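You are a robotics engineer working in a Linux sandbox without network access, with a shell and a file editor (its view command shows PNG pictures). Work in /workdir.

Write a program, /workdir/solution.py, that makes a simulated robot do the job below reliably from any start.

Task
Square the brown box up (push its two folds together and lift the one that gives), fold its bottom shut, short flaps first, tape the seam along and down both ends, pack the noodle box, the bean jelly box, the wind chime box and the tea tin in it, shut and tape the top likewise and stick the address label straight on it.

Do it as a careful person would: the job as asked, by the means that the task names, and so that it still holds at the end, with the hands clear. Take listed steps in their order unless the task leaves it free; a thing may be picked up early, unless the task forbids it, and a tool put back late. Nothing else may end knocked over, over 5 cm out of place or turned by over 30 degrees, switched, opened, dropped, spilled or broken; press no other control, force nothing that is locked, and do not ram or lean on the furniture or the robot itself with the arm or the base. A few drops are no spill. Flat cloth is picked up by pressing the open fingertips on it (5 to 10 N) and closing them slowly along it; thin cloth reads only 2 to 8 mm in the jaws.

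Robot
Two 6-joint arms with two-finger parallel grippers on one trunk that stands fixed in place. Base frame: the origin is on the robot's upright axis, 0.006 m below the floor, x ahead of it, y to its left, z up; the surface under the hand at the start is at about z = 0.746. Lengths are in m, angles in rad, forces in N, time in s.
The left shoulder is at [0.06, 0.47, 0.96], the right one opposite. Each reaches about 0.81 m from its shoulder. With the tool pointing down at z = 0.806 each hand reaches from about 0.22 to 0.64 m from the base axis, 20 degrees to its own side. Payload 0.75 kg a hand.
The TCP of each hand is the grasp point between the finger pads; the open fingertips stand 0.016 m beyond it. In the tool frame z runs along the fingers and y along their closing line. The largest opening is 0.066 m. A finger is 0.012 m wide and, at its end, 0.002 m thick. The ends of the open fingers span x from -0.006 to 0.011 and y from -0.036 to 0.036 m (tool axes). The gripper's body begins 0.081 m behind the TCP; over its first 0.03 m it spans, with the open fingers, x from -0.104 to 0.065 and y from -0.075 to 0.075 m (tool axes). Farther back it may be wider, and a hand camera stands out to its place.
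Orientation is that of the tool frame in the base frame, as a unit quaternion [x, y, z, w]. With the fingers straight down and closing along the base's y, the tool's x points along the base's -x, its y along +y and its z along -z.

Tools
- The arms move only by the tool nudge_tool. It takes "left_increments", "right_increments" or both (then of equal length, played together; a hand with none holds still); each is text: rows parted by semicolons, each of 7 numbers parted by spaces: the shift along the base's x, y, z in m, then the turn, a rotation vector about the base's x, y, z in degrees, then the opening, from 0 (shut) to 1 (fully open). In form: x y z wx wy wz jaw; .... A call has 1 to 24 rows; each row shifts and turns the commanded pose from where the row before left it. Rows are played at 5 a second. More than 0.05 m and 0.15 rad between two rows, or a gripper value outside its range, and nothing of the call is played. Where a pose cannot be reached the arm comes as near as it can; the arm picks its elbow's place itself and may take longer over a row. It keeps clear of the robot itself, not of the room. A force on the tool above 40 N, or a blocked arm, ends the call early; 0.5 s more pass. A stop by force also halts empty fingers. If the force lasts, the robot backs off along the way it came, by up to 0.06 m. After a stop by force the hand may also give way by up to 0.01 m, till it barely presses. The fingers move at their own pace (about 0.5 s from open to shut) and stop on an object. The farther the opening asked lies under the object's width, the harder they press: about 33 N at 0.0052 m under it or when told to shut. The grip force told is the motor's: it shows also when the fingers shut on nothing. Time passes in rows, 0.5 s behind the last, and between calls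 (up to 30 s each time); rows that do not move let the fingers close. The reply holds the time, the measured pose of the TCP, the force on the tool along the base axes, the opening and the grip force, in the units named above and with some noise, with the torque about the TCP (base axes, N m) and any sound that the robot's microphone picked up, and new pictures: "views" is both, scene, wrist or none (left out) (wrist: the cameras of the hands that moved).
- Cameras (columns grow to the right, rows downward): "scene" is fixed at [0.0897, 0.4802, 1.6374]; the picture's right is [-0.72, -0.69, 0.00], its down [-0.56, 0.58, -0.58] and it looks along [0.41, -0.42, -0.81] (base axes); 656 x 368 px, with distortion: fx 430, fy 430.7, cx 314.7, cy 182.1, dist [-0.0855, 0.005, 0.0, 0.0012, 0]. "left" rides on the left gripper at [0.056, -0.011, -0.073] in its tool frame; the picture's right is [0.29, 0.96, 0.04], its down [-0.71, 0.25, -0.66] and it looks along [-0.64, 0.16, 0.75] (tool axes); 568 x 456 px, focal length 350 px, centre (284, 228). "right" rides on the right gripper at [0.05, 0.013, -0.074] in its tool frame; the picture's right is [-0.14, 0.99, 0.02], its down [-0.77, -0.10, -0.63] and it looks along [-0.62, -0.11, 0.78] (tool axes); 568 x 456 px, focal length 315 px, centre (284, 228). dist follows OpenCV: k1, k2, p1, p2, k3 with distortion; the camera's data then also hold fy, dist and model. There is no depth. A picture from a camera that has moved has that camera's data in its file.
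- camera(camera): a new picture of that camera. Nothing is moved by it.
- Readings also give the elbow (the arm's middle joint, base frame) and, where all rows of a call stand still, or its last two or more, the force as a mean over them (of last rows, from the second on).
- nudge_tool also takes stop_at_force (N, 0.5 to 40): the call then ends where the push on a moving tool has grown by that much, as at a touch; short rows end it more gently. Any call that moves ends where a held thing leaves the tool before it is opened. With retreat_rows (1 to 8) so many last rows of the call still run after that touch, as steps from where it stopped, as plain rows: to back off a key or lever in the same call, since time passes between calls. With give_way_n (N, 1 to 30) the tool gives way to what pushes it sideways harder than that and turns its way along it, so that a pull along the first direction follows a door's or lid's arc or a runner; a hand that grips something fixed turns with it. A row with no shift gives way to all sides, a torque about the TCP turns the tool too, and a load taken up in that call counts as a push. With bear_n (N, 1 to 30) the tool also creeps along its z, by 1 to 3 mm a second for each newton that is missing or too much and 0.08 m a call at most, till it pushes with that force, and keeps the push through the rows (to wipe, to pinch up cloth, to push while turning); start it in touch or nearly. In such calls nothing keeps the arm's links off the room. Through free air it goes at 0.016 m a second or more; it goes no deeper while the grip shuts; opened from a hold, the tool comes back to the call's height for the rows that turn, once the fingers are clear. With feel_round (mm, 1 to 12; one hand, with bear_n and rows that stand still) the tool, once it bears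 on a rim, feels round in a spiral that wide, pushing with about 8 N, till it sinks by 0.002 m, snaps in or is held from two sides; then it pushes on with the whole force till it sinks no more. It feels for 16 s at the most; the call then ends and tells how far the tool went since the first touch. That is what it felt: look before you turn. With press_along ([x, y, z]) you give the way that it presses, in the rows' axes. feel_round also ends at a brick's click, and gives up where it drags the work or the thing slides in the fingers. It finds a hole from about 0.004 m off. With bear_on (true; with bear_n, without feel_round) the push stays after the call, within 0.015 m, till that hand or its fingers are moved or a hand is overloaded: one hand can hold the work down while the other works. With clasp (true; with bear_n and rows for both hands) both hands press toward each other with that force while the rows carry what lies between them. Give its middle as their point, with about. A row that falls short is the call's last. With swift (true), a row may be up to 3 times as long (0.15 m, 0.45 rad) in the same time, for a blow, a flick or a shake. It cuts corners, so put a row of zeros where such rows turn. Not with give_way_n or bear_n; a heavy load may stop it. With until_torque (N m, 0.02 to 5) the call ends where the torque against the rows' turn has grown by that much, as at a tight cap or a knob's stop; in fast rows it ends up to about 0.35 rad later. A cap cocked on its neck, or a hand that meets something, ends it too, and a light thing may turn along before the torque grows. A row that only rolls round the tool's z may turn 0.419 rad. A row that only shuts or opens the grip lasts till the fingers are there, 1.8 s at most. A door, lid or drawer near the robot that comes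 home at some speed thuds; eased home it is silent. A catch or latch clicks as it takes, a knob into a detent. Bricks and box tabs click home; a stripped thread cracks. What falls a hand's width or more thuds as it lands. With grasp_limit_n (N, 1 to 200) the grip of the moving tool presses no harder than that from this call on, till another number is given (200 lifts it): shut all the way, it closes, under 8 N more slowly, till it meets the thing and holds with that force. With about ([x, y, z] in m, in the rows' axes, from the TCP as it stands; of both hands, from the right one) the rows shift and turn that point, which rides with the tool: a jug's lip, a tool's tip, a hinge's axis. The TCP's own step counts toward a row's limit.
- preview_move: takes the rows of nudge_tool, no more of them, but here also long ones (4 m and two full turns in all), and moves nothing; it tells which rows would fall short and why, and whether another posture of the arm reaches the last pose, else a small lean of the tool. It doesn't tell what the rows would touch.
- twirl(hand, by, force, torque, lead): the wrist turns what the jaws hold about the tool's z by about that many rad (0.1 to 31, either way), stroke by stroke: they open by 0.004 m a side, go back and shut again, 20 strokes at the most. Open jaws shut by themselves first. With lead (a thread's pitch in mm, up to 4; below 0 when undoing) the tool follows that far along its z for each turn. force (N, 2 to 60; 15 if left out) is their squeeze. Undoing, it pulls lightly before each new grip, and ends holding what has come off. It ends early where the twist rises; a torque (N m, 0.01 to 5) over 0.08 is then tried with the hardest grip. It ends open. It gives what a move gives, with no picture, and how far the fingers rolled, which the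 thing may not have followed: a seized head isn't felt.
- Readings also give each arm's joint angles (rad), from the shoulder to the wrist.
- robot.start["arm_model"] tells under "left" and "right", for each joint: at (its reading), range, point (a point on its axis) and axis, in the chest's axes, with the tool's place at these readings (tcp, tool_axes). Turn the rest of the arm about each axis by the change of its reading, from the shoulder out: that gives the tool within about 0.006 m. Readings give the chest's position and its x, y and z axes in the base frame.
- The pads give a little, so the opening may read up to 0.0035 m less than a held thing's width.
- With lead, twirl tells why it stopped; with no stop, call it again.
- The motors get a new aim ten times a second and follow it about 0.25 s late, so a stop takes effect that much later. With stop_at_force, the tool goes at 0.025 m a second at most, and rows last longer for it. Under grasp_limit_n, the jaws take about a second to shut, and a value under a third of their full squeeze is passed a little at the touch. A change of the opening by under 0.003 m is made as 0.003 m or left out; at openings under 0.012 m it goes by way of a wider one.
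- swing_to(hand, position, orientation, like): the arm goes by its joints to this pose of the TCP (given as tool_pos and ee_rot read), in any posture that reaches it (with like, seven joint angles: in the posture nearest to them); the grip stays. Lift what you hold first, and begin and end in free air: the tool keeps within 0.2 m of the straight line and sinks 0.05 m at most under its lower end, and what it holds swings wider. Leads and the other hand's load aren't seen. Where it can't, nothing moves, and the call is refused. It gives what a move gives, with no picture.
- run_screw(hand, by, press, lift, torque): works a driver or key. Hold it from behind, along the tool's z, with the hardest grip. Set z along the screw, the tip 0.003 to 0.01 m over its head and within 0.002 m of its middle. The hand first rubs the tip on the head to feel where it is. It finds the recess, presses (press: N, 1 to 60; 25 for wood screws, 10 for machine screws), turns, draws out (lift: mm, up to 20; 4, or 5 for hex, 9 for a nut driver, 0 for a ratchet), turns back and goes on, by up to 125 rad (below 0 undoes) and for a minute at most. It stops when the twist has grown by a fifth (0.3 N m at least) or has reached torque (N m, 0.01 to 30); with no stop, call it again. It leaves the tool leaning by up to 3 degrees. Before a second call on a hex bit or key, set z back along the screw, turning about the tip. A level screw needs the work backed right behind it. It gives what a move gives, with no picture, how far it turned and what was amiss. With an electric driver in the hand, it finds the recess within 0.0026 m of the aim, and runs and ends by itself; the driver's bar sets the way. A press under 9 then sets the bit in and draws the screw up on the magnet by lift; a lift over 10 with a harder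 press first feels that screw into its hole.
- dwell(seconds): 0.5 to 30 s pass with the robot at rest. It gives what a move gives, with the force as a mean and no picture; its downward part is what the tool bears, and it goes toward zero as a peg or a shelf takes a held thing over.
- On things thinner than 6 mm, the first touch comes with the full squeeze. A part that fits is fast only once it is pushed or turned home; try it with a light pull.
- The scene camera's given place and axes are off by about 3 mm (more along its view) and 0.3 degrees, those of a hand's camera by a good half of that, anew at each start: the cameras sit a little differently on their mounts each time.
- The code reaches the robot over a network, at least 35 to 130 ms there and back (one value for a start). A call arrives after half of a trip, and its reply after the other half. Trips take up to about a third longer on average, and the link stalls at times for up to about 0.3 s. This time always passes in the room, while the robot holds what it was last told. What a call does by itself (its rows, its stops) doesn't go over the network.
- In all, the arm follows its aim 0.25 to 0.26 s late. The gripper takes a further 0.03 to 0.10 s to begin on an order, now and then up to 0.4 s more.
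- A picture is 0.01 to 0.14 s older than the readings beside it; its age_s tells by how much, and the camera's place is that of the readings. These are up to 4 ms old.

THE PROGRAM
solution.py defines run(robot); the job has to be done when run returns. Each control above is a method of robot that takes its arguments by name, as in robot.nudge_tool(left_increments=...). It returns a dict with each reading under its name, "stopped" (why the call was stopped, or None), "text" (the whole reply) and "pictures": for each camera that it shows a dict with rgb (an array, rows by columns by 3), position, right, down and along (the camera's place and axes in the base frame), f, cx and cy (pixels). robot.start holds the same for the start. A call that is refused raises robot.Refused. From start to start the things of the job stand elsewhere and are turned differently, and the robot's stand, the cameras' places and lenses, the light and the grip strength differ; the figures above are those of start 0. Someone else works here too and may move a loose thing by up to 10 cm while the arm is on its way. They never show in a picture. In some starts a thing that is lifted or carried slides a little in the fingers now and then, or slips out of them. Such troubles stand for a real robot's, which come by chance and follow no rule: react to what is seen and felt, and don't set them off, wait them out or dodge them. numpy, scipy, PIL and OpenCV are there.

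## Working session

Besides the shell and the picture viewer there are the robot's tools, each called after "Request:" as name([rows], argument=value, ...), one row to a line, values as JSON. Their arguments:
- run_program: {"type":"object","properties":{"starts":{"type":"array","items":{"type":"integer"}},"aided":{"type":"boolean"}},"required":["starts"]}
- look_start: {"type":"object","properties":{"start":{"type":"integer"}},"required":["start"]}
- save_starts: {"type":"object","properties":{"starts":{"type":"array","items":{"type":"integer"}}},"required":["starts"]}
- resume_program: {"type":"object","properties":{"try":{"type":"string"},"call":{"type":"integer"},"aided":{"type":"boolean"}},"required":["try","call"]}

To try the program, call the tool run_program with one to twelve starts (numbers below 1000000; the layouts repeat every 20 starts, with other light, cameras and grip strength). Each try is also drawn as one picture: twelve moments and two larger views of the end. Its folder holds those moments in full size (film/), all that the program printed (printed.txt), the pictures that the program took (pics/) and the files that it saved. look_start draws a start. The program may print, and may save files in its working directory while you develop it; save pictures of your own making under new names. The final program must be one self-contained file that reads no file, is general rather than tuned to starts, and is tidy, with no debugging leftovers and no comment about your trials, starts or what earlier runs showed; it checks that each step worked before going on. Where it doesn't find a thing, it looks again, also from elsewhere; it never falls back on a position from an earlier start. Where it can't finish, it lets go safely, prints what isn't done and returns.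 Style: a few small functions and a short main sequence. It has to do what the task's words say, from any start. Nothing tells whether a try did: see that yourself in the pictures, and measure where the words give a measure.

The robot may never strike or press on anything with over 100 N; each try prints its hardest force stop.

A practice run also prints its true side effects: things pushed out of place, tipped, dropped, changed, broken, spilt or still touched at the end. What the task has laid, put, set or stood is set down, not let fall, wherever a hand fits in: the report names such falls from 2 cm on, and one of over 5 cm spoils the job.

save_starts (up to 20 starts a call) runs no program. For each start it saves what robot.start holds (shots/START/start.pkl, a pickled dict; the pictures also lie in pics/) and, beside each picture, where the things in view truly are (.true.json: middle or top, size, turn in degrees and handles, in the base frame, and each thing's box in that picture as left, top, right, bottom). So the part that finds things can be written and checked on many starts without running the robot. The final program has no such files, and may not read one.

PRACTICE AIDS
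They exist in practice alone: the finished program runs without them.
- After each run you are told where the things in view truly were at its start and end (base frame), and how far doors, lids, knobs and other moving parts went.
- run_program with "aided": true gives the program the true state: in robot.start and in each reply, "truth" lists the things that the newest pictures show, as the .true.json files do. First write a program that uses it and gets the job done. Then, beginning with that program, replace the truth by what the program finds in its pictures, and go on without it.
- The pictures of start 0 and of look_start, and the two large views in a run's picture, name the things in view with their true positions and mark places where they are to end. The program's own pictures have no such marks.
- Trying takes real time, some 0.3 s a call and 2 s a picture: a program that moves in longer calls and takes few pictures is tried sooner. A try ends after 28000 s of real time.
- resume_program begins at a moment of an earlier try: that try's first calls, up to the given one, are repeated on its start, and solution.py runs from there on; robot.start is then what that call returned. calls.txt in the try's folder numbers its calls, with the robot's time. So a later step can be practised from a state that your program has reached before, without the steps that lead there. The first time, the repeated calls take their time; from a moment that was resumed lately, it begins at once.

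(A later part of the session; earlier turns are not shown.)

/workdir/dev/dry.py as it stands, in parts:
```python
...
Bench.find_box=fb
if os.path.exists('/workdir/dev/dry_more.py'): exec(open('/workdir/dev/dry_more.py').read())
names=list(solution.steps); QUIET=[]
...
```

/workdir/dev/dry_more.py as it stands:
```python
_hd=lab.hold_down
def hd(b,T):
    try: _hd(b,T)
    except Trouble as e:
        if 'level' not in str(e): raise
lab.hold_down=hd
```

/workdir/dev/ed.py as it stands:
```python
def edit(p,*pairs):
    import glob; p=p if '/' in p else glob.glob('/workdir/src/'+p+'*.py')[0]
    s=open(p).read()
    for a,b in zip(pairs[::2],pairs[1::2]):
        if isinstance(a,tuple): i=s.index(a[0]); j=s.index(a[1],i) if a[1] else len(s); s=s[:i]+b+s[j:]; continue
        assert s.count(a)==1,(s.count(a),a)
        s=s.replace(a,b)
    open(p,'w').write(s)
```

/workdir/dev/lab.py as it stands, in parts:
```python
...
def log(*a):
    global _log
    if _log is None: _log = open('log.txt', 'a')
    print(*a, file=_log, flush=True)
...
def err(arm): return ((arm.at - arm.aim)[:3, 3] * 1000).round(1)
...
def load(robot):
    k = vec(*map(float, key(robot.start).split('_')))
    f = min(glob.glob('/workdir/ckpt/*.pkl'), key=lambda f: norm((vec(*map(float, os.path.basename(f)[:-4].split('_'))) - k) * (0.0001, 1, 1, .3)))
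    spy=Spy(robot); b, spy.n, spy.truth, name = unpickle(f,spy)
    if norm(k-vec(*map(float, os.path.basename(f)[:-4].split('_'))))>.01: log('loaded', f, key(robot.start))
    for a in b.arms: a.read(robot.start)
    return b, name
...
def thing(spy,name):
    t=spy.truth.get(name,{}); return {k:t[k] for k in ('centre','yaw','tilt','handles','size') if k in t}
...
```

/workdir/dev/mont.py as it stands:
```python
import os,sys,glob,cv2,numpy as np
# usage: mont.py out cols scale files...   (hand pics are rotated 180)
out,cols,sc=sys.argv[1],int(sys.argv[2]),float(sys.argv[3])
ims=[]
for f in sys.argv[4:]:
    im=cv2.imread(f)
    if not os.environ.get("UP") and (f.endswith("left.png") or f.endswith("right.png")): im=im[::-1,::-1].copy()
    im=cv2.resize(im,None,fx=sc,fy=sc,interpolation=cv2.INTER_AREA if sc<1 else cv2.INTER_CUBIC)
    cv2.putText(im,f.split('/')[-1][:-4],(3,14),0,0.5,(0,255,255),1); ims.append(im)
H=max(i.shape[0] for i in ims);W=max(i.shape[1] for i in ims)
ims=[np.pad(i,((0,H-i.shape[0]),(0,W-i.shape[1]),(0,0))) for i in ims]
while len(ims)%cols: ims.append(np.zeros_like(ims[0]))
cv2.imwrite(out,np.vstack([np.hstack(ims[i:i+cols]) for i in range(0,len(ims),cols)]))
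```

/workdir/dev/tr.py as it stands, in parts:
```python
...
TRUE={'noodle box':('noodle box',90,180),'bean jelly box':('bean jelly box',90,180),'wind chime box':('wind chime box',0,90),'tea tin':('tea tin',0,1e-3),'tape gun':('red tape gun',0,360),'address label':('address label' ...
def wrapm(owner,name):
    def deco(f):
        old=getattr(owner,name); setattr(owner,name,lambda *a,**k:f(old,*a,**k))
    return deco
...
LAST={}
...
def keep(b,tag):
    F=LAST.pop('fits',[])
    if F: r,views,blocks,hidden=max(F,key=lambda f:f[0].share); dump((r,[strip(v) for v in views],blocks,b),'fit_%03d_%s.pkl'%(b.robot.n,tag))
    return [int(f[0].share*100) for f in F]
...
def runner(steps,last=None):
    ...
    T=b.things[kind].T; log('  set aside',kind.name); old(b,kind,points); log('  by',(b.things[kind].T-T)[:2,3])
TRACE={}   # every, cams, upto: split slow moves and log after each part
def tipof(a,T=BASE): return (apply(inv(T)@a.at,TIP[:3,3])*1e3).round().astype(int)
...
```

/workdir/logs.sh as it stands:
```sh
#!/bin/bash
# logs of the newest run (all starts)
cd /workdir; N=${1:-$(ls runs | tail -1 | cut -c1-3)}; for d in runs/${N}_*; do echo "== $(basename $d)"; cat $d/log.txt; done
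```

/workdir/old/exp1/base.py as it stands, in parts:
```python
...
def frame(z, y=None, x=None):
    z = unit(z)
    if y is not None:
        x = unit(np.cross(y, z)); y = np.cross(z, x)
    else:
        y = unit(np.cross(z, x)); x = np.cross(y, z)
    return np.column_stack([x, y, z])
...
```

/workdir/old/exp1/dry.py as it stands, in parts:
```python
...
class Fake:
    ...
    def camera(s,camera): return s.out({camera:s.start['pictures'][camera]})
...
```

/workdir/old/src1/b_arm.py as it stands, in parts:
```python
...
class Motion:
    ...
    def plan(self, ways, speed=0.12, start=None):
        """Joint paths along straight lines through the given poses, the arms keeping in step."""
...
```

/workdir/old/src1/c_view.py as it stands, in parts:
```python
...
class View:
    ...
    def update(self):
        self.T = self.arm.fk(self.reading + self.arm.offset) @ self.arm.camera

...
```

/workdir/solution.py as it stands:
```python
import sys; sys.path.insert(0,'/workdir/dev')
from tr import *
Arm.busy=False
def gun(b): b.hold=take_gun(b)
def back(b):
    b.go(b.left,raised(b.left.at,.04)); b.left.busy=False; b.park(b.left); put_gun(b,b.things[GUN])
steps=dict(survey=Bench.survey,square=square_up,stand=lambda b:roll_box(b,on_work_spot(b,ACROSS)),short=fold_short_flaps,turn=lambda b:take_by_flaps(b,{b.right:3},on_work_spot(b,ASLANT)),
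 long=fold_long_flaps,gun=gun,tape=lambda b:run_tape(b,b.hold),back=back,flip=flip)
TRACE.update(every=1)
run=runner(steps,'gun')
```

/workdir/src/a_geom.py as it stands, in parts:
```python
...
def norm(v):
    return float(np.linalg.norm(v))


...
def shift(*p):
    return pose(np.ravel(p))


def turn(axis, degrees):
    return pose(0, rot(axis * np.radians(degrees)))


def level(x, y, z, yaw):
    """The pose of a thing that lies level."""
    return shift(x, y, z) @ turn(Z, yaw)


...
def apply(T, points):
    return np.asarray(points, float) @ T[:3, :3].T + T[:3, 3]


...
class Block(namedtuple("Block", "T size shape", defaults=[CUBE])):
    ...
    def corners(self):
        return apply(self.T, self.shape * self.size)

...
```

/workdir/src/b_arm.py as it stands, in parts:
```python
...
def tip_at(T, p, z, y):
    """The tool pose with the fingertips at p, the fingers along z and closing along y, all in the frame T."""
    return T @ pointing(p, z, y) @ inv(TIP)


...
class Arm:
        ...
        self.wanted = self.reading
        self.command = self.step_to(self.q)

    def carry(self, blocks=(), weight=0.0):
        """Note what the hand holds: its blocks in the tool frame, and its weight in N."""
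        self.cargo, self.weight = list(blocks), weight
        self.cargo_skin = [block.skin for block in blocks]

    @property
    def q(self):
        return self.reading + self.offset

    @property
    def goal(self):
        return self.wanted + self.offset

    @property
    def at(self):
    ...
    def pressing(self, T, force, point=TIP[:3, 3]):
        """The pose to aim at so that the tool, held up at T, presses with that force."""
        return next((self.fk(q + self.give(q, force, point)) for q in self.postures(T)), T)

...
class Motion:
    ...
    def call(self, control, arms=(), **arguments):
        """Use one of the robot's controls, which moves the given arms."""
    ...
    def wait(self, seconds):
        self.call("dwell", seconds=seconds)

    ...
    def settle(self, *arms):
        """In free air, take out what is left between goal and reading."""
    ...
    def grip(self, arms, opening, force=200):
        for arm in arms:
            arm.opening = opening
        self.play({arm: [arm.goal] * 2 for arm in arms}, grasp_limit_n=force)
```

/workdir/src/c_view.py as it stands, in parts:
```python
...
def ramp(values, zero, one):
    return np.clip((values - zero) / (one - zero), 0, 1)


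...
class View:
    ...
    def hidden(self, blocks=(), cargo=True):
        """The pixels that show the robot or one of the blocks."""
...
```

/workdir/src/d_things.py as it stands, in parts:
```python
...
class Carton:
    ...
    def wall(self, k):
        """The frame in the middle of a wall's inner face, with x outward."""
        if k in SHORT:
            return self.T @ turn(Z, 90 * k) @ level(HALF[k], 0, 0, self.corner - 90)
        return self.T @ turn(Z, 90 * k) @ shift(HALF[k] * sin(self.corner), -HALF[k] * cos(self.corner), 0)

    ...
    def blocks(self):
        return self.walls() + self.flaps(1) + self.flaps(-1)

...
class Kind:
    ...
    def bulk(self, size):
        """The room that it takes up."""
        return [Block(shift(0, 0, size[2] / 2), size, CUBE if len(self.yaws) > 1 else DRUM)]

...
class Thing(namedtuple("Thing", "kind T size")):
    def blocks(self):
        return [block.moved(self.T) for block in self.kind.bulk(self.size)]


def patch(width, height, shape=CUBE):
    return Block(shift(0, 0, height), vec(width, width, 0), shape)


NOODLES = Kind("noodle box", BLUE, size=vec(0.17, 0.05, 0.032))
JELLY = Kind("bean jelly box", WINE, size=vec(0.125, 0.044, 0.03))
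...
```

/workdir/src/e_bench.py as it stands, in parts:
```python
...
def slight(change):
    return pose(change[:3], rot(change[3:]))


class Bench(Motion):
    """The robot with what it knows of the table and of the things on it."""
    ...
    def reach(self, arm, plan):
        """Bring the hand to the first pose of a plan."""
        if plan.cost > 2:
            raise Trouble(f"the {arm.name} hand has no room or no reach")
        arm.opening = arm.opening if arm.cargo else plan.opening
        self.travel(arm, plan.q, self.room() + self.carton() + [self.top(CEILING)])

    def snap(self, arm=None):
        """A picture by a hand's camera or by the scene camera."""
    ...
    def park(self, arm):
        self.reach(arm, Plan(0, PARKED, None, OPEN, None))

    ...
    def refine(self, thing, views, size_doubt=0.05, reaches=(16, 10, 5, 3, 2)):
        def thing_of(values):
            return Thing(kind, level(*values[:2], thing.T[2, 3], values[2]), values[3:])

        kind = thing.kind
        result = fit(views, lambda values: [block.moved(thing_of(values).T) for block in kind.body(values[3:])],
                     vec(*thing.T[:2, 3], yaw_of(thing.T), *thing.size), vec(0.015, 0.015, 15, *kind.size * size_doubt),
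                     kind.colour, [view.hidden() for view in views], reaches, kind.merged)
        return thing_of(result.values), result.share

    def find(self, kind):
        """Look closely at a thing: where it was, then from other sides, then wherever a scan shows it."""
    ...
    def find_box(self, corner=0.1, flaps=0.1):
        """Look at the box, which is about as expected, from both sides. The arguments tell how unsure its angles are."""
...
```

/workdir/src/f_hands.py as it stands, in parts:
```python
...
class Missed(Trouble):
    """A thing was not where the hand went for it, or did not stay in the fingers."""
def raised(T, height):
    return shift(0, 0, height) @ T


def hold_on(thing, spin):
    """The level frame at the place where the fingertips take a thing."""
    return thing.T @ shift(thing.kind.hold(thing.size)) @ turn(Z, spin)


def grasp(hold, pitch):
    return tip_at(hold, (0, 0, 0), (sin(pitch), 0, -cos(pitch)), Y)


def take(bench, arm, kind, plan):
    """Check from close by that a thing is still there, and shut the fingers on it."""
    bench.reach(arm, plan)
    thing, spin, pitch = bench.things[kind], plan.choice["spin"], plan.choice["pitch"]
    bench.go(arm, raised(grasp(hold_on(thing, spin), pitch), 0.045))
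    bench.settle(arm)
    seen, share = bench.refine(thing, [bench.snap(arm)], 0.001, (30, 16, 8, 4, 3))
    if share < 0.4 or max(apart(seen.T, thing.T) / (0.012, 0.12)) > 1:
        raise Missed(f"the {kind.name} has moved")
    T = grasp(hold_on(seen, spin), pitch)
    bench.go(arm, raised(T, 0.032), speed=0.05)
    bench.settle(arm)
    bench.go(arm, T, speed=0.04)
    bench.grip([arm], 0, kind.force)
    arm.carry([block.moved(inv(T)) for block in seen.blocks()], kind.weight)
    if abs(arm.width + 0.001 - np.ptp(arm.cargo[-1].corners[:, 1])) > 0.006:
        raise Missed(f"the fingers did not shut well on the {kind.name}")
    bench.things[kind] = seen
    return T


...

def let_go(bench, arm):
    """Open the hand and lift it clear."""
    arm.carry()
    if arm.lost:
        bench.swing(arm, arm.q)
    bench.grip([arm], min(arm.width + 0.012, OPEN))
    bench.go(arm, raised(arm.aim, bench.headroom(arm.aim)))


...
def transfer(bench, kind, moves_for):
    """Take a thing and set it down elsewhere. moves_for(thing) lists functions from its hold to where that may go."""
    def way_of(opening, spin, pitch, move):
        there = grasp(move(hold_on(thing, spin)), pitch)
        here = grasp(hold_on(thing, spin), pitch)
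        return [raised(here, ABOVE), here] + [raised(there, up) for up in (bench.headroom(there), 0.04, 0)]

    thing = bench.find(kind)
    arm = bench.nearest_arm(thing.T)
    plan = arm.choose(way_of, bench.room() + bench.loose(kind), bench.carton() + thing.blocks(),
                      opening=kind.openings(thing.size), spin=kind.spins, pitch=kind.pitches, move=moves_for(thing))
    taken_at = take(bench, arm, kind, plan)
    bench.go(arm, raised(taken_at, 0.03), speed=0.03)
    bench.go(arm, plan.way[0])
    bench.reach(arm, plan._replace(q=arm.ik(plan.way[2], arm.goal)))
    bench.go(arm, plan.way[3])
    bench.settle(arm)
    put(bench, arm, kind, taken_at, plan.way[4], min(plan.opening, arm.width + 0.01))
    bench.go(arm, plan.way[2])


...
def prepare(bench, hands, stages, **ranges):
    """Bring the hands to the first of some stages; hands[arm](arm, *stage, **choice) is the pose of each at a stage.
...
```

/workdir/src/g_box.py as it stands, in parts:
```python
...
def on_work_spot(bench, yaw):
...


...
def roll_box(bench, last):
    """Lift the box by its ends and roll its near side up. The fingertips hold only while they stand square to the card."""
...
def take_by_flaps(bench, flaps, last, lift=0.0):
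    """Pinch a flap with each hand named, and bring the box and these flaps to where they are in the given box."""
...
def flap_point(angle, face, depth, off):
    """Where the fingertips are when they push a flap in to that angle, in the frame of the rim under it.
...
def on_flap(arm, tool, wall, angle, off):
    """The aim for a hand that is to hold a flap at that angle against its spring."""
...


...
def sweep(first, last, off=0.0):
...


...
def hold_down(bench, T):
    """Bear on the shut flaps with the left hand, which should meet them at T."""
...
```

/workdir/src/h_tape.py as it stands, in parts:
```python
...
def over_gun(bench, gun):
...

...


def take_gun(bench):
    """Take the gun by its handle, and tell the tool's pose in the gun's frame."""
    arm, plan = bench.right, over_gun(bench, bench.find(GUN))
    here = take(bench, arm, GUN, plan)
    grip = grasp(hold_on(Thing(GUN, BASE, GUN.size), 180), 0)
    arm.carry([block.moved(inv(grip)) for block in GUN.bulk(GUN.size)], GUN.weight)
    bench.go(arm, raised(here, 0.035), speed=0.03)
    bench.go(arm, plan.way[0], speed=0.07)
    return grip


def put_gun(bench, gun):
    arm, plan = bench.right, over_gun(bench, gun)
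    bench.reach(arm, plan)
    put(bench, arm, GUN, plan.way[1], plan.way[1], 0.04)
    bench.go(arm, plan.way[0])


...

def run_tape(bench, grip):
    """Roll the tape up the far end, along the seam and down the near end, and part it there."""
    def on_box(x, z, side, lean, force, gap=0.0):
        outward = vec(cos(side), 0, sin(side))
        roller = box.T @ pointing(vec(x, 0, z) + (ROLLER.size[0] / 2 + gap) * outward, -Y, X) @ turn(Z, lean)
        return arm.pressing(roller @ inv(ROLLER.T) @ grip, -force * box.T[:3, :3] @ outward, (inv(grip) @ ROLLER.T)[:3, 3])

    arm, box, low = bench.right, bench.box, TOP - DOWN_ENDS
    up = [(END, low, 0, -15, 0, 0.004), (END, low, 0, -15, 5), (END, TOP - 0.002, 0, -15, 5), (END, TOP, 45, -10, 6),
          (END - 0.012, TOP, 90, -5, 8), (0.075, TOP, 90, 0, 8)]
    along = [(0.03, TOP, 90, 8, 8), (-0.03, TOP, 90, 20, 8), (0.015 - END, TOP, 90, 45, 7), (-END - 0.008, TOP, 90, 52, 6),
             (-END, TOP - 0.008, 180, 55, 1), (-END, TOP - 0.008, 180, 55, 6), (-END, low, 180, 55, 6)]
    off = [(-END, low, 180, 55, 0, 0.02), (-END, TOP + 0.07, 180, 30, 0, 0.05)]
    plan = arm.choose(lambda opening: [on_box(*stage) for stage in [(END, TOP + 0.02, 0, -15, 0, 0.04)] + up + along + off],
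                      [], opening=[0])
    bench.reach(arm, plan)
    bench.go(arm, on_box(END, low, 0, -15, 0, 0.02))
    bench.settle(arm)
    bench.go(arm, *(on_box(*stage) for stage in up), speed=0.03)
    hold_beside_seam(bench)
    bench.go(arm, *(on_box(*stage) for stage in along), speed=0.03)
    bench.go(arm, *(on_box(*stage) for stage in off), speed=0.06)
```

```bash
cd /workdir && cat > /tmp/e.py <<'E'
import sys; sys.path.insert(0,'/workdir/dev')
from ed import edit
edit('g',('def on_flap','def sweep'),'''def on_flap(arm, tool, wall, angle, force):
    """The aim for a hand that is to hold a flap at that angle against its spring."""
    return arm.pressing(tool, -force * wall[:3, :3] @ vec(cos(angle), 0, sin(angle)))


def from_behind(wall, aside=0.0):
    """The poses of a hand that stands behind a flap, pushes it in with both fingers and meanwhile slides aside."""
    def pose_of(arm, angle, off):
        lean = np.interp(angle, (30, 130, 160), (38, 25, 18))
        point = flap_point(angle, 20 - lean, np.interp(angle, (90, 150), (0.024, 0.036)), off + 0.002)
        tool = tip_at(wall, point + aside * ramp(angle, 10, 70) * Y, (-sin(lean), 0, -cos(lean)), -Y)
        return on_flap(arm, tool, wall, angle, 0 if off else 4)
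    return pose_of


def from_beside(wall):
    """The poses of a hand that leans along a flap, draws it in with the hinder finger and so ends astride the seam."""
    def pose_of(arm, angle, off):
        roll = np.interp(angle, (55, 90), (32, 0))
        finger = wall @ shift(flap_point(angle, -roll, 0.033, off + 0.002) + 0.012 * Y) @ turn(Y, roll)
        return on_flap(arm, tip_at(finger, (-OPEN / 2, 0, 0), (0, -sin(35), -cos(35)), X), wall, angle, 0 if off else 6)
    return pose_of


''',('    hands = {bench.left: from_beside(bench.box.rim(1)), bench.right: from_behind(bench.box.rim(3))}','def hold_down'),
'''    hands = {bench.left: from_beside(bench.box.rim(1)), bench.right: from_behind(bench.box.rim(3), 0.05)}
    prepare(bench, hands, [(0, 0.015)] + sweep(-8, 90), opening=[OPEN])(sweep(-8, 90))
    hold_down(bench, hands[bench.left](bench.left, 90, 1e-6))
    bench.box.upper[:], bench.box.corner = 90, 90
    bench.go(bench.right, raised(bench.right.aim @ shift(0, 0, -0.04), 0.02))
    bench.find_box(corner=2, flaps=3)


''')
E
python3 /tmp/e.py; grep -n "close\|# 3" runs/080_start19/log.txt | tail; tail -5 runs/080_start19/calls.txt; python3 dev/dry.py long:long 19 0 5 -v
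```

```text
24:  close tape [ 0 -6  0] [69] change [-0.8  0.9]
317 430.7 s camera
318 432.3 s nudge_tool
319 433.4 s dwell
320 433.4 s camera
321 434.6 s nudge_tool
0 t=97 cpu=2 [long] | plan left 0.02 open=0.066 | plan right 0.02 open=0.066
5 t=95 cpu=1 [long] | plan left 0.03 open=0.066 | plan right 0.02 open=0.066
19 t=99 cpu=2 [long] | plan left 0.03 open=0.066 | plan right 0.02 open=0.066
```

```bash
cd /workdir && ls runs/080_start19 runs/080_start19/film; ls runs/080_start19/pics | tail -12
```

```text
runs/080_start19:
calls.txt
film
film.png
fit_309_tape.pkl
fit_314_close.pkl
log.txt
pics
printed.txt
readings.txt
solution.py

runs/080_start19/film:
00_312s.png
01_350s.png
02_377s.png
03_381s.png
04_385s.png
05_389s.png
06_395s.png
07_399s.png
08_403s.png
09_407s.png
10_431s.png
11_435s.png
345_scene.json
345_scene.png
350_right.json
350_right.png
353_right.json
353_right.png
358_right.json
358_right.png
361_scene.json
361_scene.png
364_scene.json
364_scene.png
```

```bash
cd /workdir && python3 dev/mont.py tmp/a.png 2 1 runs/080_start19/pics/358_right.png runs/080_start19/film/11_435s.png
```

```text
(no output)
```

View /workdir/tmp/a.png

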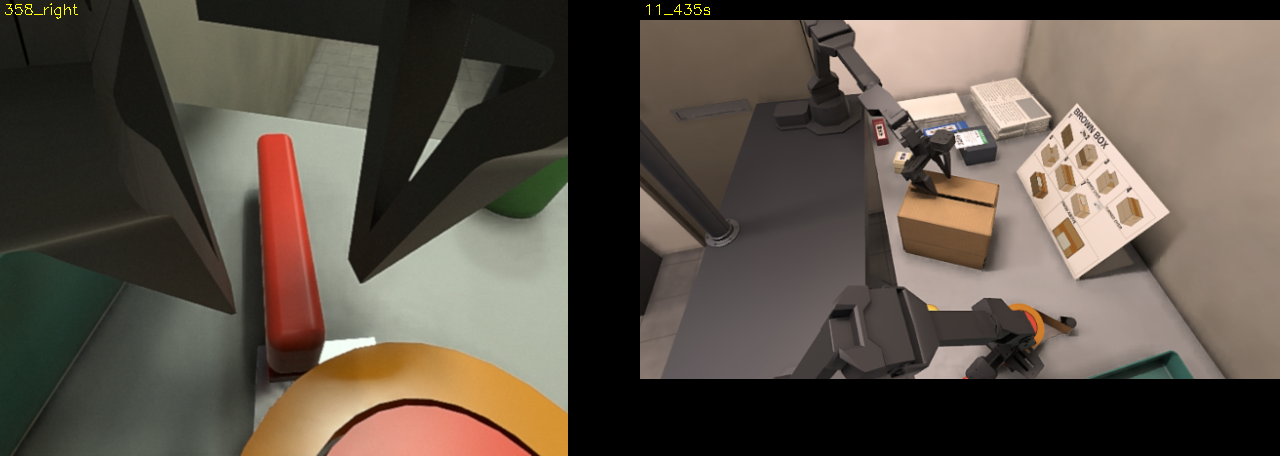

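```bash
cd /workdir && cat > /tmp/e.py <<'E'
import sys; sys.path.insert(0,'/workdir/dev')
from ed import edit
edit('b',('    def carry(self','    @property\n    def q'),'''    def carry(self, thing=None):
        """Note what the hand holds, given in the tool frame."""
        self.held, self.cargo, self.weight = (thing, thing.blocks(), thing.kind.weight) if thing else (None, [], 0.0)
        self.cargo_skin = [block.skin for block in self.cargo]

''')
edit('d','''        return [block.moved(self.T) for block in self.kind.bulk(self.size)]
''','''        return [block.moved(self.T) for block in self.kind.bulk(self.size)]

    def body(self):
        return [block.moved(self.T) for block in self.kind.body(self.size)]

    def moved(self, T):
        return self._replace(T=T @ self.T)
''')
edit('e','''        result = fit(views, lambda values: [block.moved(thing_of(values).T) for block in kind.body(values[3:])],
''','''        result = fit(views, lambda values: thing_of(values).body(),
''')
edit('f',('    arm.carry([block.moved(inv(T))','def let_go'),'''    squarely = spin if kind is TIN else round(spin / 90) * 90
    arm.carry(seen.moved(inv(grasp(hold_on(seen, squarely), pitch))))
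    if abs(arm.width + 0.001 - np.ptp(arm.cargo[-1].corners[:, 1])) > 0.006:
        raise Missed(f"the fingers did not shut well on the {kind.name}")
    bench.things[kind] = seen
    bench.go(arm, raised(T, 0.035), speed=0.03)
    bench.go(arm, plan.way[0], speed=0.07)


def check_hold(bench, arm):
    """See how a thing sits in the fingers, since it may have slid or sagged in them."""
    def held(values):
        return arm.held.moved(TIP @ slight(values) @ inv(TIP))

    view, kind = bench.snap(arm), arm.held.kind
    result = fit([view], lambda values: held(values).moved(arm.at).body(), np.zeros(6), vec(0.006, 0.001, 0.004, 0.01, 0.15, 0.01),
                 kind.colour, [view.hidden(cargo=False)], (60, 30, 16, 8, 4, 3), kind.merged)
    if result.share < 0.3:
        raise Missed(f"the {kind.name} does not sit well in the fingers")
    arm.carry(held(result.values))


def put(bench, arm, T, opening):
    """Set down what the hand holds, with the tool at T, and let go."""
    bench.go(arm, raised(T, 0.012), speed=0.06)
    bench.go(arm, raised(T, -0.002), speed=0.025)
    bench.grip([arm], opening)
    bench.things[arm.held.kind] = arm.held.moved(T)
    arm.carry()


''','''    taken_at = take(bench, arm, kind, plan)
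    bench.go(arm, raised(taken_at, 0.03), speed=0.03)
    bench.go(arm, plan.way[0])
''','''    take(bench, arm, kind, plan)
''','put(bench, arm, kind, taken_at, plan.way[4],','put(bench, arm, plan.way[4],')
edit('h',('def take_gun','def put_gun'),'''def take_gun(bench):
    take(bench, bench.right, GUN, over_gun(bench, bench.find(GUN)))
    check_hold(bench, bench.right)


''','put(bench, arm, GUN, plan.way[1], plan.way[1], 0.04)','put(bench, arm, plan.way[1], 0.04)','def run_tape(bench, grip):','def run_tape(bench):',
'''        return arm.pressing(roller @ inv(ROLLER.T) @ grip, -force * box.T[:3, :3] @ outward, (inv(grip) @ ROLLER.T)[:3, 3])
''','''        in_hand = arm.held.T @ ROLLER.T
        return arm.pressing(roller @ inv(in_hand), -force * box.T[:3, :3] @ outward, in_hand[:3, 3])
''','''    bench.reach(arm, plan)
    bench.go(arm, on_box(END, low''','''    bench.reach(arm, plan)
    check_hold(bench, arm)
    bench.go(arm, on_box(END, low''')
edit('/workdir/dev/tr.py',"TRACE={}",'''@wrapm(lab,'check_hold')
def _(old,b,arm):
    LAST.pop('fits',0)
    try: old(b,arm)
    finally:
        if 'fits' in LAST:
            r=LAST['fits'][-1][0]; t=b.robot.truth.get(TRUE[arm.held.kind.name][0]); H=arm.held.moved(arm.at); s=''
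            if t: s='err %s'%((apply(H.T,(0,0,.029 if H.kind is GUN else H.size[2]/2))-t['centre'])*1e3).round()
            if t and H.kind is GUN: s+=' handle %s'%(apply(inv(H.T),t['handles'][0])*1e3-apply(inv(H.T),t['centre'])*1e3).round()
            log('  hold',keep(b,'hold'),(r.values*([1e3]*3+[57.3]*3)).round(1),s)
TRACE={}''')
open('/workdir/dev/dry_more.py','a').write('lab.check_hold=lambda b,arm:None\n')
open('/workdir/solution.py','w').write('''import sys; sys.path.insert(0,'/workdir/dev')
from tr import *
Arm.busy=False; Arm.held=None
def back(b):
    b.go(b.left,raised(b.left.at,.04)); b.left.busy=False; b.park(b.left); put_gun(b,b.things[GUN])
steps=dict(survey=Bench.survey,square=square_up,stand=lambda b:roll_box(b,on_work_spot(b,ACROSS)),short=fold_short_flaps,turn=lambda b:take_by_flaps(b,{b.right:3},on_work_spot(b,ASLANT)),
 long=fold_long_flaps,gun=take_gun,tape=run_tape,back=back,flip=flip)
TRACE.update(every=2)
run=runner(steps,'gun')
''')
E
python3 /tmp/e.py; python3 dev/dry.py long:back 19 0 -v
```

```text
0 t=118 cpu=2 [long] | plan left 0.02 open=0.066 | plan right 0.02 open=0.066 | plan right 0.16 open=0.04 spin=190 pitc=0 | FAIL [gun] the fingers did not shut well on the tape gun @take_gun>take
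19 t=115 cpu=2 [long] | plan left 0.03 open=0.066 | plan right 0.02 open=0.066 | plan right 0.17 open=0.04 spin=190 pitc=0 | FAIL [gun] the fingers did not shut well on the tape gun @take_gun>take
```

Request:
resume_program(try="079_start19", call=248, aided=true)

```text
start 19: the program ran to its end; ended at 440 s after 66 calls; force stops 0; side effects: gift box back bottom is still touched; gift gun is still touched; picture: runs/081_start19/film.png
truly, at the start (base frame, m): brown box middle [0.409, 0.058, 0.737], turned -84.0 degrees; noodle box middle [0.474, 0.418, 0.751], turned 100.0 degrees; brown box inside top [0.365, 0.054, 0.819], turned -84.0 degrees; bean jelly box middle [0.222, 0.46, 0.75], turned -173.0 degrees; wind chime box middle [0.298, 0.264, 0.762], turned -18.0 degrees; tea tin middle [0.319, -0.286, 0.77], turned -88.0 degrees; address label middle [0.536, 0.302, 0.81], turned -84.0 degrees; brown box back bottom flap middle [0.334, -0.11, 0.746], turned to 0.0 degrees (shut 90.0, open 0.0); brown box front bottom flap middle [0.318, 0.049, 0.737], turned to 0.0 degrees (shut 90.0, open 0.0); brown box back wall middle [0.425, -0.101, 0.746], turned to 178.0 degrees (shut 90.0, open 0.0); brown box left bottom flap middle [0.319, 0.085, 0.744], turned to 0.0 degrees (shut 90.0, open 0.0); brown box left wall middle [0.406, 0.093, 0.744], turned to 2.0 degrees (shut 90.0, open 0.0); brown box back top flap middle [0.516, -0.092, 0.746], turned to 0.0 degrees (shut 90.0, open 0.0); brown box front top flap middle [0.5, 0.067, 0.737], turned to 0.0 degrees (shut 90.0, open 0.0); brown box left top flap middle [0.493, 0.102, 0.744], turned to 0.0 degrees (shut 90.0, open 0.0); label feeder middle [0.562, 0.304, 0.773],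 turned -84.0 degrees
truly, at the end (base frame, m): brown box middle [0.388, -0.148, 0.867], turned -21.0 degrees; noodle box middle [0.474, 0.418, 0.751], turned 100.0 degrees; brown box inside top [0.418, -0.072, 0.912], turned -21.0 degrees; bean jelly box middle [0.222, 0.46, 0.75], turned -173.0 degrees; wind chime box middle [0.298, 0.264, 0.762], turned -18.0 degrees; tea tin middle [0.319, -0.286, 0.77], turned -88.0 degrees; address label middle [0.536, 0.302, 0.81], turned -84.0 degrees; brown box back bottom flap middle [0.442, -0.008, 0.956], turned to 19.4 degrees (shut 90.0, open 0.0); red tape gun middle [0.494, -0.364, 0.887], turned 34.0 degrees; brown box left bottom flap middle [0.346, -0.044, 0.914], turned to 89.6 degrees (shut 90.0, open 0.0); brown box back wall middle [0.447, 0.005, 0.867], turned to 89.8 degrees (shut 90.0, open 0.0); brown box front bottom flap middle [0.399, -0.119, 0.944], turned to 49.8 degrees (shut 90.0, open 0.0); brown box right bottom flap middle [0.488, -0.099, 0.914], turned to 89.8 degrees (shut 90.0, open 0.0); brown box back top flap middle [0.447, 0.004, 0.776], turned to 1.0 degrees (shut 90.0, open 0.0); brown box right wall middle [0.526, -0.114, 0.867], turned to 90.2 degrees (shut 90.0, open 0.0); brown box front top flap middle [0.389, -0.148, 0.776], turned to 0.8 degrees (shut 90.0, open 0.0)
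truly, parts that move: brown box back bottom flap turns from 90 (shut) to 0 (open) degrees: 0 at the start, 0 to 25.4 on the way, 19.4 at the end; brown box front bottom flap turns from 90 (shut) to 0 (open) degrees: 0 at the start, 0 to 89 on the way, 49.8 at the end; brown box back wall turns from 90 (shut) to 0 (open) degrees: 178 at the start, 87.9 to 178 on the way, 89.8 at the end; brown box left bottom flap turns from 90 (shut) to 0 (open) degrees: 0 at the start, 0 to 89.7 on the way, 89.6 at the end; brown box left wall turns from 90 (shut) to 0 (open) degrees: 2 at the start, 2 to 92.1 on the way, 90 at the end; brown box back top flap turns from 90 (shut) to 0 (open) degrees: 0 at the start, -1.9 to 1 on the way, 1 at the end; brown box front top flap turns from 90 (shut) to 0 (open) degrees: 0 at the start, 0 to 1.7 on the way, 0.8 at the end; brown box left top flap turns from 90 (shut) to 0 (open) degrees: 0 at the start, 0 to 0 on the way, 0 at the end
```

```bash
cd /workdir && ./logs.sh
```

```text
== 081_start19
  plan left 0.03 open=0.066 
  plan right 0.02 open=0.066 
   2/10 #253 c=88 b[90 6 90 10] t[0 0 0 1] [ 0.414 -0.025  0.867] -36 [-0.  0.  1.] l[8 7 1][-7 15  0] r[-2  0 -1][-12 -14  -3]
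   4/10 #256 c=88 b[90 13 90 33] t[0 -0 0 1] [ 0.414 -0.03   0.867] -35 [ 0. -0.  1.] l[14 11  5][-5 18  1] r[-3  0 -2][-16 -15  -3]
   6/10 #259 c=92 b[90 25 90 54] t[0 -2 0 2] [ 0.419 -0.04   0.867] -34 [-0.  0.  1.] l[16  9  9][2 8 9] r[-2  1  0][-15 -15  -1]
   8/10 #262 c=89 b[90 13 90 73] t[0 0 0 1] [ 0.419 -0.066  0.867] -21 [0. 0. 1.] l[6 1 6][-6 11  3] r[0 1 4][-13 -12   0]
   10/10 #265 c=89 b[90 17 90 89] t[0 1 0 1] [ 0.421 -0.069  0.867] -19 [0. 0. 1.] l[ 6  0 15][-4 12  6] r[0 0 7][-11 -13   1]
   1/1 #268 c=89 b[90 18 90 89] t[0 1 0 1] [ 0.421 -0.069  0.867] -19 [0. 0. 1.] l[ 8 -2 27][ 8 -5 17]
  > hold [0.003 0.004 0.006]
  box [30, 52, 60] moved [  1. -51.] 16 c=89 [90 92 90 90] err [ 5. -5.  0.] -0.2 c=90 b[90 19 90 50] t[0 1 0 1]
CKPT long 081_start19 288 t=409
  locate tape [ 1 -7  0] 0.71 near
  plan right 0.12 open=0.04 spin=190 pitc=0 
  close tape [ 0 -6  0] [71] change [-0.9  0.8]
   1/1 #302 c=90 b[90 19 90 50] t[0 1 0 1] [ 0.417 -0.071  0.867] -21 [0. 0. 1.] r[1 0 1][4 0 5]
   1/1 #305 c=90 b[90 19 90 50] t[0 1 0 1] [ 0.417 -0.072  0.867] -21 [0. 0. 1.] r[0 1 1][4 0 7]
   1/1 #309 c=90 b[90 19 90 50] t[0 1 0 1] [ 0.417 -0.072  0.867] -21 [0. 0. 1.] r[-2  1 -3][ -1   0 -13]
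   1/1 #312 c=90 b[90 19 90 50] t[0 1 0 1] [ 0.417 -0.072  0.867] -21 [0. 0. 1.] r[ 0 -1 -4][  1   0 -14]
  hold [8] [ 0.4 -0.2 -1.7 -0.  -2.4  0.1] err [ 3. -6. 18.] handle [-81. -18.  46.]
FAIL Missed('the tape gun does not sit well in the fingers') take_gun:15>check_hold:55
```

```bash
cd /workdir && cp solution.py dev/main_runner.py && cat > solution.py <<'E'
import sys; sys.path.insert(0,'/workdir/dev')
from tr import *
Arm.busy=False; Arm.held=None
@guard
def run(robot):
    b,_=load(robot); R=b.right; spy=b.robot
    GUN.spins=(180,); g=b.find(GUN); plan=over_gun(b,g); b.reach(R,plan)
    t=spy.truth['red tape gun']; d=g.T[:2,3]-t['centre'][:2]
    for x,z,f in ((-.033,.021,200),(-.033,.021,27),(-.033,.021,22),(-.033,.014,22),(-.04,.021,200)):
        spy.camera(camera='right'); t=spy.truth['red tape gun']; G=level(*(d+t['centre'][:2]),g.T[2,3],t['yaw'])
        T=grasp(G@shift(x,-.017,z)@turn(Z,180),0)
        b.go(R,raised(T,.035)); b.settle(R); b.go(R,T,speed=.04); e=err(R); b.grip([R],0,f); r=b.call('dwell',seconds=.5)
        b.go(R,raised(T,.035),speed=.03); b.go(R,raised(T,.08),speed=.07); b.wait(2)
        spy.camera(camera='right'); t=spy.truth['red tape gun']; v=np.subtract(t['handles'][0],t['centre'])
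        log(x,z,f,'F',r['right_grasp_force'],R.width,e,'droop %.1f'%np.degrees(np.arcsin(v[2]/.088)),R.q.round(2))
        b.go(R,raised(T,.01),speed=.05); b.go(R,T,speed=.03); b.grip([R],.04); b.go(R,raised(T,.05))
E
```

```text
(no output)
```

Request:
resume_program(try="081_start19", call=288, aided=true)

```text
start 19: the program ran to its end; ended at 509 s after 73 calls; force stops 0; side effects: gift box back bottom is still touched; picture: runs/082_start19/film.png
truly, at the start (base frame, m): brown box middle [0.409, 0.058, 0.737], turned -84.0 degrees; noodle box middle [0.474, 0.418, 0.751], turned 100.0 degrees; brown box inside top [0.365, 0.054, 0.819], turned -84.0 degrees; bean jelly box middle [0.222, 0.46, 0.75], turned -173.0 degrees; wind chime box middle [0.298, 0.264, 0.762], turned -18.0 degrees; tea tin middle [0.319, -0.286, 0.77], turned -88.0 degrees; address label middle [0.536, 0.302, 0.81], turned -84.0 degrees; brown box back bottom flap middle [0.334, -0.11, 0.746], turned to 0.0 degrees (shut 90.0, open 0.0); brown box front bottom flap middle [0.318, 0.049, 0.737], turned to 0.0 degrees (shut 90.0, open 0.0); brown box back wall middle [0.425, -0.101, 0.746], turned to 178.0 degrees (shut 90.0, open 0.0); brown box left bottom flap middle [0.319, 0.085, 0.744], turned to 0.0 degrees (shut 90.0, open 0.0); brown box left wall middle [0.406, 0.093, 0.744], turned to 2.0 degrees (shut 90.0, open 0.0); brown box back top flap middle [0.516, -0.092, 0.746], turned to 0.0 degrees (shut 90.0, open 0.0); brown box front top flap middle [0.5, 0.067, 0.737], turned to 0.0 degrees (shut 90.0, open 0.0); brown box left top flap middle [0.493, 0.102, 0.744], turned to 0.0 degrees (shut 90.0, open 0.0); label feeder middle [0.562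, 0.304, 0.773], turned -84.0 degrees
truly, at the end (base frame, m): brown box middle [0.387, -0.148, 0.867], turned -22.0 degrees; noodle box middle [0.474, 0.418, 0.751], turned 100.0 degrees; brown box inside top [0.418, -0.072, 0.911], turned -22.0 degrees; bean jelly box middle [0.222, 0.46, 0.75], turned -173.0 degrees; wind chime box middle [0.298, 0.264, 0.762], turned -18.0 degrees; tea tin middle [0.319, -0.286, 0.77], turned -88.0 degrees; address label middle [0.536, 0.302, 0.81], turned -84.0 degrees; brown box back bottom flap middle [0.441, -0.008, 0.956], turned to 20.1 degrees (shut 90.0, open 0.0); brown box left bottom flap middle [0.346, -0.043, 0.914], turned to 89.6 degrees (shut 90.0, open 0.0); brown box back wall middle [0.446, 0.005, 0.867], turned to 89.4 degrees (shut 90.0, open 0.0); red tape gun middle [0.5, -0.371, 0.764], turned 26.0 degrees; brown box front bottom flap middle [0.399, -0.119, 0.944], turned to 49.8 degrees (shut 90.0, open 0.0); brown box left wall middle [0.308, -0.028, 0.867], turned to 90.6 degrees (shut 90.0, open 0.0); brown box right bottom flap middle [0.487, -0.1, 0.914], turned to 89.8 degrees (shut 90.0, open 0.0); brown box back top flap middle [0.446, 0.004, 0.775], turned to 1.2 degrees (shut 90.0, open 0.0); brown box right wall middle [0.525, -0.115, 0.867], turned to 90.6 degrees (shut 90.0, open 0.0)
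truly, parts that move: brown box back bottom flap turns from 90 (shut) to 0 (open) degrees: 0 at the start, 0 to 25.4 on the way, 20.1 at the end; brown box front bottom flap turns from 90 (shut) to 0 (open) degrees: 0 at the start, 0 to 89 on the way, 49.8 at the end; brown box back wall turns from 90 (shut) to 0 (open) degrees: 178 at the start, 87.9 to 178 on the way, 89.4 at the end; brown box left bottom flap turns from 90 (shut) to 0 (open) degrees: 0 at the start, 0 to 89.7 on the way, 89.6 at the end; brown box left wall turns from 90 (shut) to 0 (open) degrees: 2 at the start, 2 to 92.1 on the way, 90.6 at the end; brown box back top flap turns from 90 (shut) to 0 (open) degrees: 0 at the start, -1.9 to 1.2 on the way, 1.2 at the end; brown box front top flap turns from 90 (shut) to 0 (open) degrees: 0 at the start, 0 to 1.7 on the way, 0.7 at the end; brown box left top flap turns from 90 (shut) to 0 (open) degrees: 0 at the start, 0 to 0 on the way, 0 at the end
```

```bash
cd /workdir && ./logs.sh
```

```text
== 082_start19
  locate tape [ 1 -7  0] 0.69 near
  plan right 0.29 open=0.04 spin=180 pitc=0 
-0.033 0.021 200 F 22.4 0.0218 [0.5 2.  1.8] droop 4.6 [ 0.17  0.41  1.75 -0.01  1.    2.89]
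-0.033 0.021 27 F 21.9 0.0218 [ 0.2 -0.7  0.1] droop 22.7 [ 0.16  0.41  1.75 -0.    1.    2.87]
-0.033 0.021 22 F 22.2 0.0218 [-0.  -0.1  1.2] droop 21.3 [ 0.16  0.41  1.76 -0.    1.    2.86]
-0.033 0.014 22 F 21.8 0.0218 [-0.4  0.1  0.3] droop 18.6 [0.15 0.43 1.76 0.   0.99 2.84]
-0.04 0.021 200 F 22.1 0.0218 [-0.3 -0.7  0.2] droop 24.1 [ 0.14  0.39  1.79 -0.    0.99  2.83]
```

```bash
cd /workdir && cat > solution.py <<'E'
import sys; sys.path.insert(0,'/workdir/dev')
from tr import *
Arm.busy=False; Arm.held=None
@guard
def run(robot):
    b,_=load(robot); R=b.right; spy=b.robot
    GUN.spins=(180,); g=b.find(GUN); plan=over_gun(b,g); b.reach(R,plan)
    t=spy.truth['red tape gun']; d=g.T[:2,3]-t['centre'][:2]
    def sag():
        spy.camera(camera='right'); t=spy.truth['red tape gun']; v=np.subtract(t['centre'],t['handles'][0])@(R.at@inv(T)@G)[:3,:3]
        return 'droop %.0f twist %.0f w %.1f'%(-np.degrees(np.arctan2(v[2],v[0])),np.degrees(np.arcsin(v[1]/norm(v)))-11,R.width*1e3)
    for x,z,p in ((-.037,.005,0),(-.028,.005,20),(-.026,.010,36)):
        spy.camera(camera='right'); t=spy.truth['red tape gun']; G=level(*(d+t['centre'][:2]),g.T[2,3],t['yaw'])
        T=grasp(G@shift(x,-.017,z)@turn(Z,180),-p)
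        b.go(R,raised(T,.055)); b.settle(R); b.go(R,T,speed=.04); e=err(R); b.grip([R],0,200); r=b.call('dwell',seconds=.5)
        b.go(R,raised(T,.035),speed=.03); b.go(R,raised(T,.15),speed=.07); b.wait(2)
        log(x,z,p,'F',r['right_grasp_force'],e,sag(),R.q.round(2))
        U=raised(G@turn(X,80)@inv(G)@T,.25); b.go(R,U)
        for f in (22,14,11,9,7):
            b.grip([R],0,f); r=b.call('dwell',seconds=1); log('  ',f,r['right_grasp_force'],sag())
            if R.width>.025: break
        b.grip([R],0,200); b.go(R,raised(T,.15))
        b.go(R,raised(T,.01),speed=.05); b.go(R,T,speed=.03); b.grip([R],.04); b.go(R,raised(T,.06))
E
```

```text
(no output)
```

Request:
resume_program(try="081_start19", call=288, aided=true)

```text
start 19: the program ran to its end; ended at 503 s after 70 calls; force stops 0; side effects: gift box back bottom is still touched; picture: runs/083_start19/film.png
truly, at the start (base frame, m): brown box middle [0.409, 0.058, 0.737], turned -84.0 degrees; noodle box middle [0.474, 0.418, 0.751], turned 100.0 degrees; brown box inside top [0.365, 0.054, 0.819], turned -84.0 degrees; bean jelly box middle [0.222, 0.46, 0.75], turned -173.0 degrees; wind chime box middle [0.298, 0.264, 0.762], turned -18.0 degrees; tea tin middle [0.319, -0.286, 0.77], turned -88.0 degrees; address label middle [0.536, 0.302, 0.81], turned -84.0 degrees; brown box back bottom flap middle [0.334, -0.11, 0.746], turned to 0.0 degrees (shut 90.0, open 0.0); brown box front bottom flap middle [0.318, 0.049, 0.737], turned to 0.0 degrees (shut 90.0, open 0.0); brown box back wall middle [0.425, -0.101, 0.746], turned to 178.0 degrees (shut 90.0, open 0.0); brown box left bottom flap middle [0.319, 0.085, 0.744], turned to 0.0 degrees (shut 90.0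, open 0.0); brown box left wall middle [0.406, 0.093, 0.744], turned to 2.0 degrees (shut 90.0, open 0.0); brown box back top flap middle [0.516, -0.092, 0.746], turned to 0.0 degrees (shut 90.0, open 0.0); brown box front top flap middle [0.5, 0.067, 0.737], turned to 0.0 degrees (shut 90.0, open 0.0); brown box left top flap middle [0.493, 0.102, 0.744], turned to 0.0 degrees (shut 90.0, open 0.0); label feeder middle [0.562, 0.304, 0.773], turned -84.0 degrees
truly, at the end (base frame, m): brown box middle [0.387, -0.148, 0.867], turned -22.0 degrees; noodle box middle [0.474, 0.418, 0.751], turned 100.0 degrees; brown box inside top [0.417, -0.072, 0.911], turned -22.0 degrees; bean jelly box middle [0.222, 0.46, 0.75], turned -173.0 degrees; wind chime box middle [0.298, 0.264, 0.762], turned -18.0 degrees; tea tin middle [0.319, -0.286, 0.77], turned -88.0 degrees; address label middle [0.536, 0.302, 0.81], turned -84.0 degrees; brown box back bottom flap middle [0.441, -0.008, 0.956], turned to 20.1 degrees (shut 90.0, open 0.0); brown box left bottom flap middle [0.346, -0.043, 0.914], turned to 89.6 degrees (shut 90.0, open 0.0); red tape gun middle [0.505, -0.361, 0.764], turned 25.0 degrees; brown box back wall middle [0.446, 0.005, 0.867], turned to 89.4 degrees (shut 90.0, open 0.0); brown box front bottom flap middle [0.399, -0.119, 0.944], turned to 49.8 degrees (shut 90.0, open 0.0); brown box right bottom flap middle [0.487, -0.1, 0.914], turned to 89.8 degrees (shut 90.0, open 0.0); brown box back top flap middle [0.446, 0.004, 0.775], turned to 1.3 degrees (shut 90.0, open 0.0); brown box right wall middle [0.525, -0.115, 0.867], turned to 90.6 degrees (shut 90.0, open 0.0); brown box front top flap middle [0.388, -0.148, 0.776], turned to 0.7 degrees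 (shut 90.0, open 0.0)
truly, parts that move: brown box back bottom flap turns from 90 (shut) to 0 (open) degrees: 0 at the start, 0 to 20.1 on the way, 20.1 at the end; brown box front bottom flap turns from 90 (shut) to 0 (open) degrees: 0 at the start, 0 to 49.8 on the way, 49.8 at the end; brown box back wall turns from 90 (shut) to 0 (open) degrees: 178 at the start, 89.4 to 178 on the way, 89.4 at the end; brown box left bottom flap turns from 90 (shut) to 0 (open) degrees: 0 at the start, 0 to 89.6 on the way, 89.6 at the end; brown box left wall turns from 90 (shut) to 0 (open) degrees: 2 at the start, 2 to 90 on the way, 90 at the end; brown box back top flap turns from 90 (shut) to 0 (open) degrees: 0 at the start, 0 to 1.3 on the way, 1.3 at the end; brown box front top flap turns from 90 (shut) to 0 (open) degrees: 0 at the start, 0 to 0.8 on the way, 0.7 at the end; brown box left top flap turns from 90 (shut) to 0 (open) degrees: 0 at the start, 0 to 0 on the way, 0 at the end
```

```bash
cd /workdir && ./logs.sh
```

```text
== 083_start19
  locate tape [ 1 -7  0] 0.72 near
  plan right 0.30 open=0.04 spin=180 pitc=0 
-0.037 0.005 0 F 22.4 [0.6 0.1 1.6] droop 32 twist -0 w 21.9 [ 0.16  0.31  1.7  -0.    1.15  2.88]
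   22 22.1 droop 33 twist -1 w 21.9
   14 13.0 droop 33 twist -1 w 21.9
   11 10.9 droop 33 twist -2 w 21.9
   9 9.7 droop 33 twist -4 w 22.4
   7 8.4 droop 32 twist -11 w 24.5
-0.028 0.005 20 F 21.5 [-0.4 -0.7  1.3] droop 12 twist -1 w 21.9 [0.12 0.16 1.98 0.15 0.7  2.74]
   22 21.6 droop 16 twist -1 w 21.9
   14 12.7 droop 16 twist -1 w 21.9
   11 11.4 droop 16 twist -1 w 21.9
   9 9.4 droop 16 twist -1 w 22.1
   7 7.8 droop 17 twist -4 w 22.8
FAIL Trouble('the right wrist would flip') go:313>move:309
```

```bash
cd /workdir; ls runs/083_start19/pics/*right.png | head -5; f=$(ls runs/083_start19/pics/*right.png | head -2); python3 dev/mont.py tmp/a.png 2 1.2 $f
```

```text
runs/083_start19/pics/339_right.png
runs/083_start19/pics/342_right.png
runs/083_start19/pics/344_right.png
runs/083_start19/pics/353_right.png
runs/083_start19/pics/357_right.png
```

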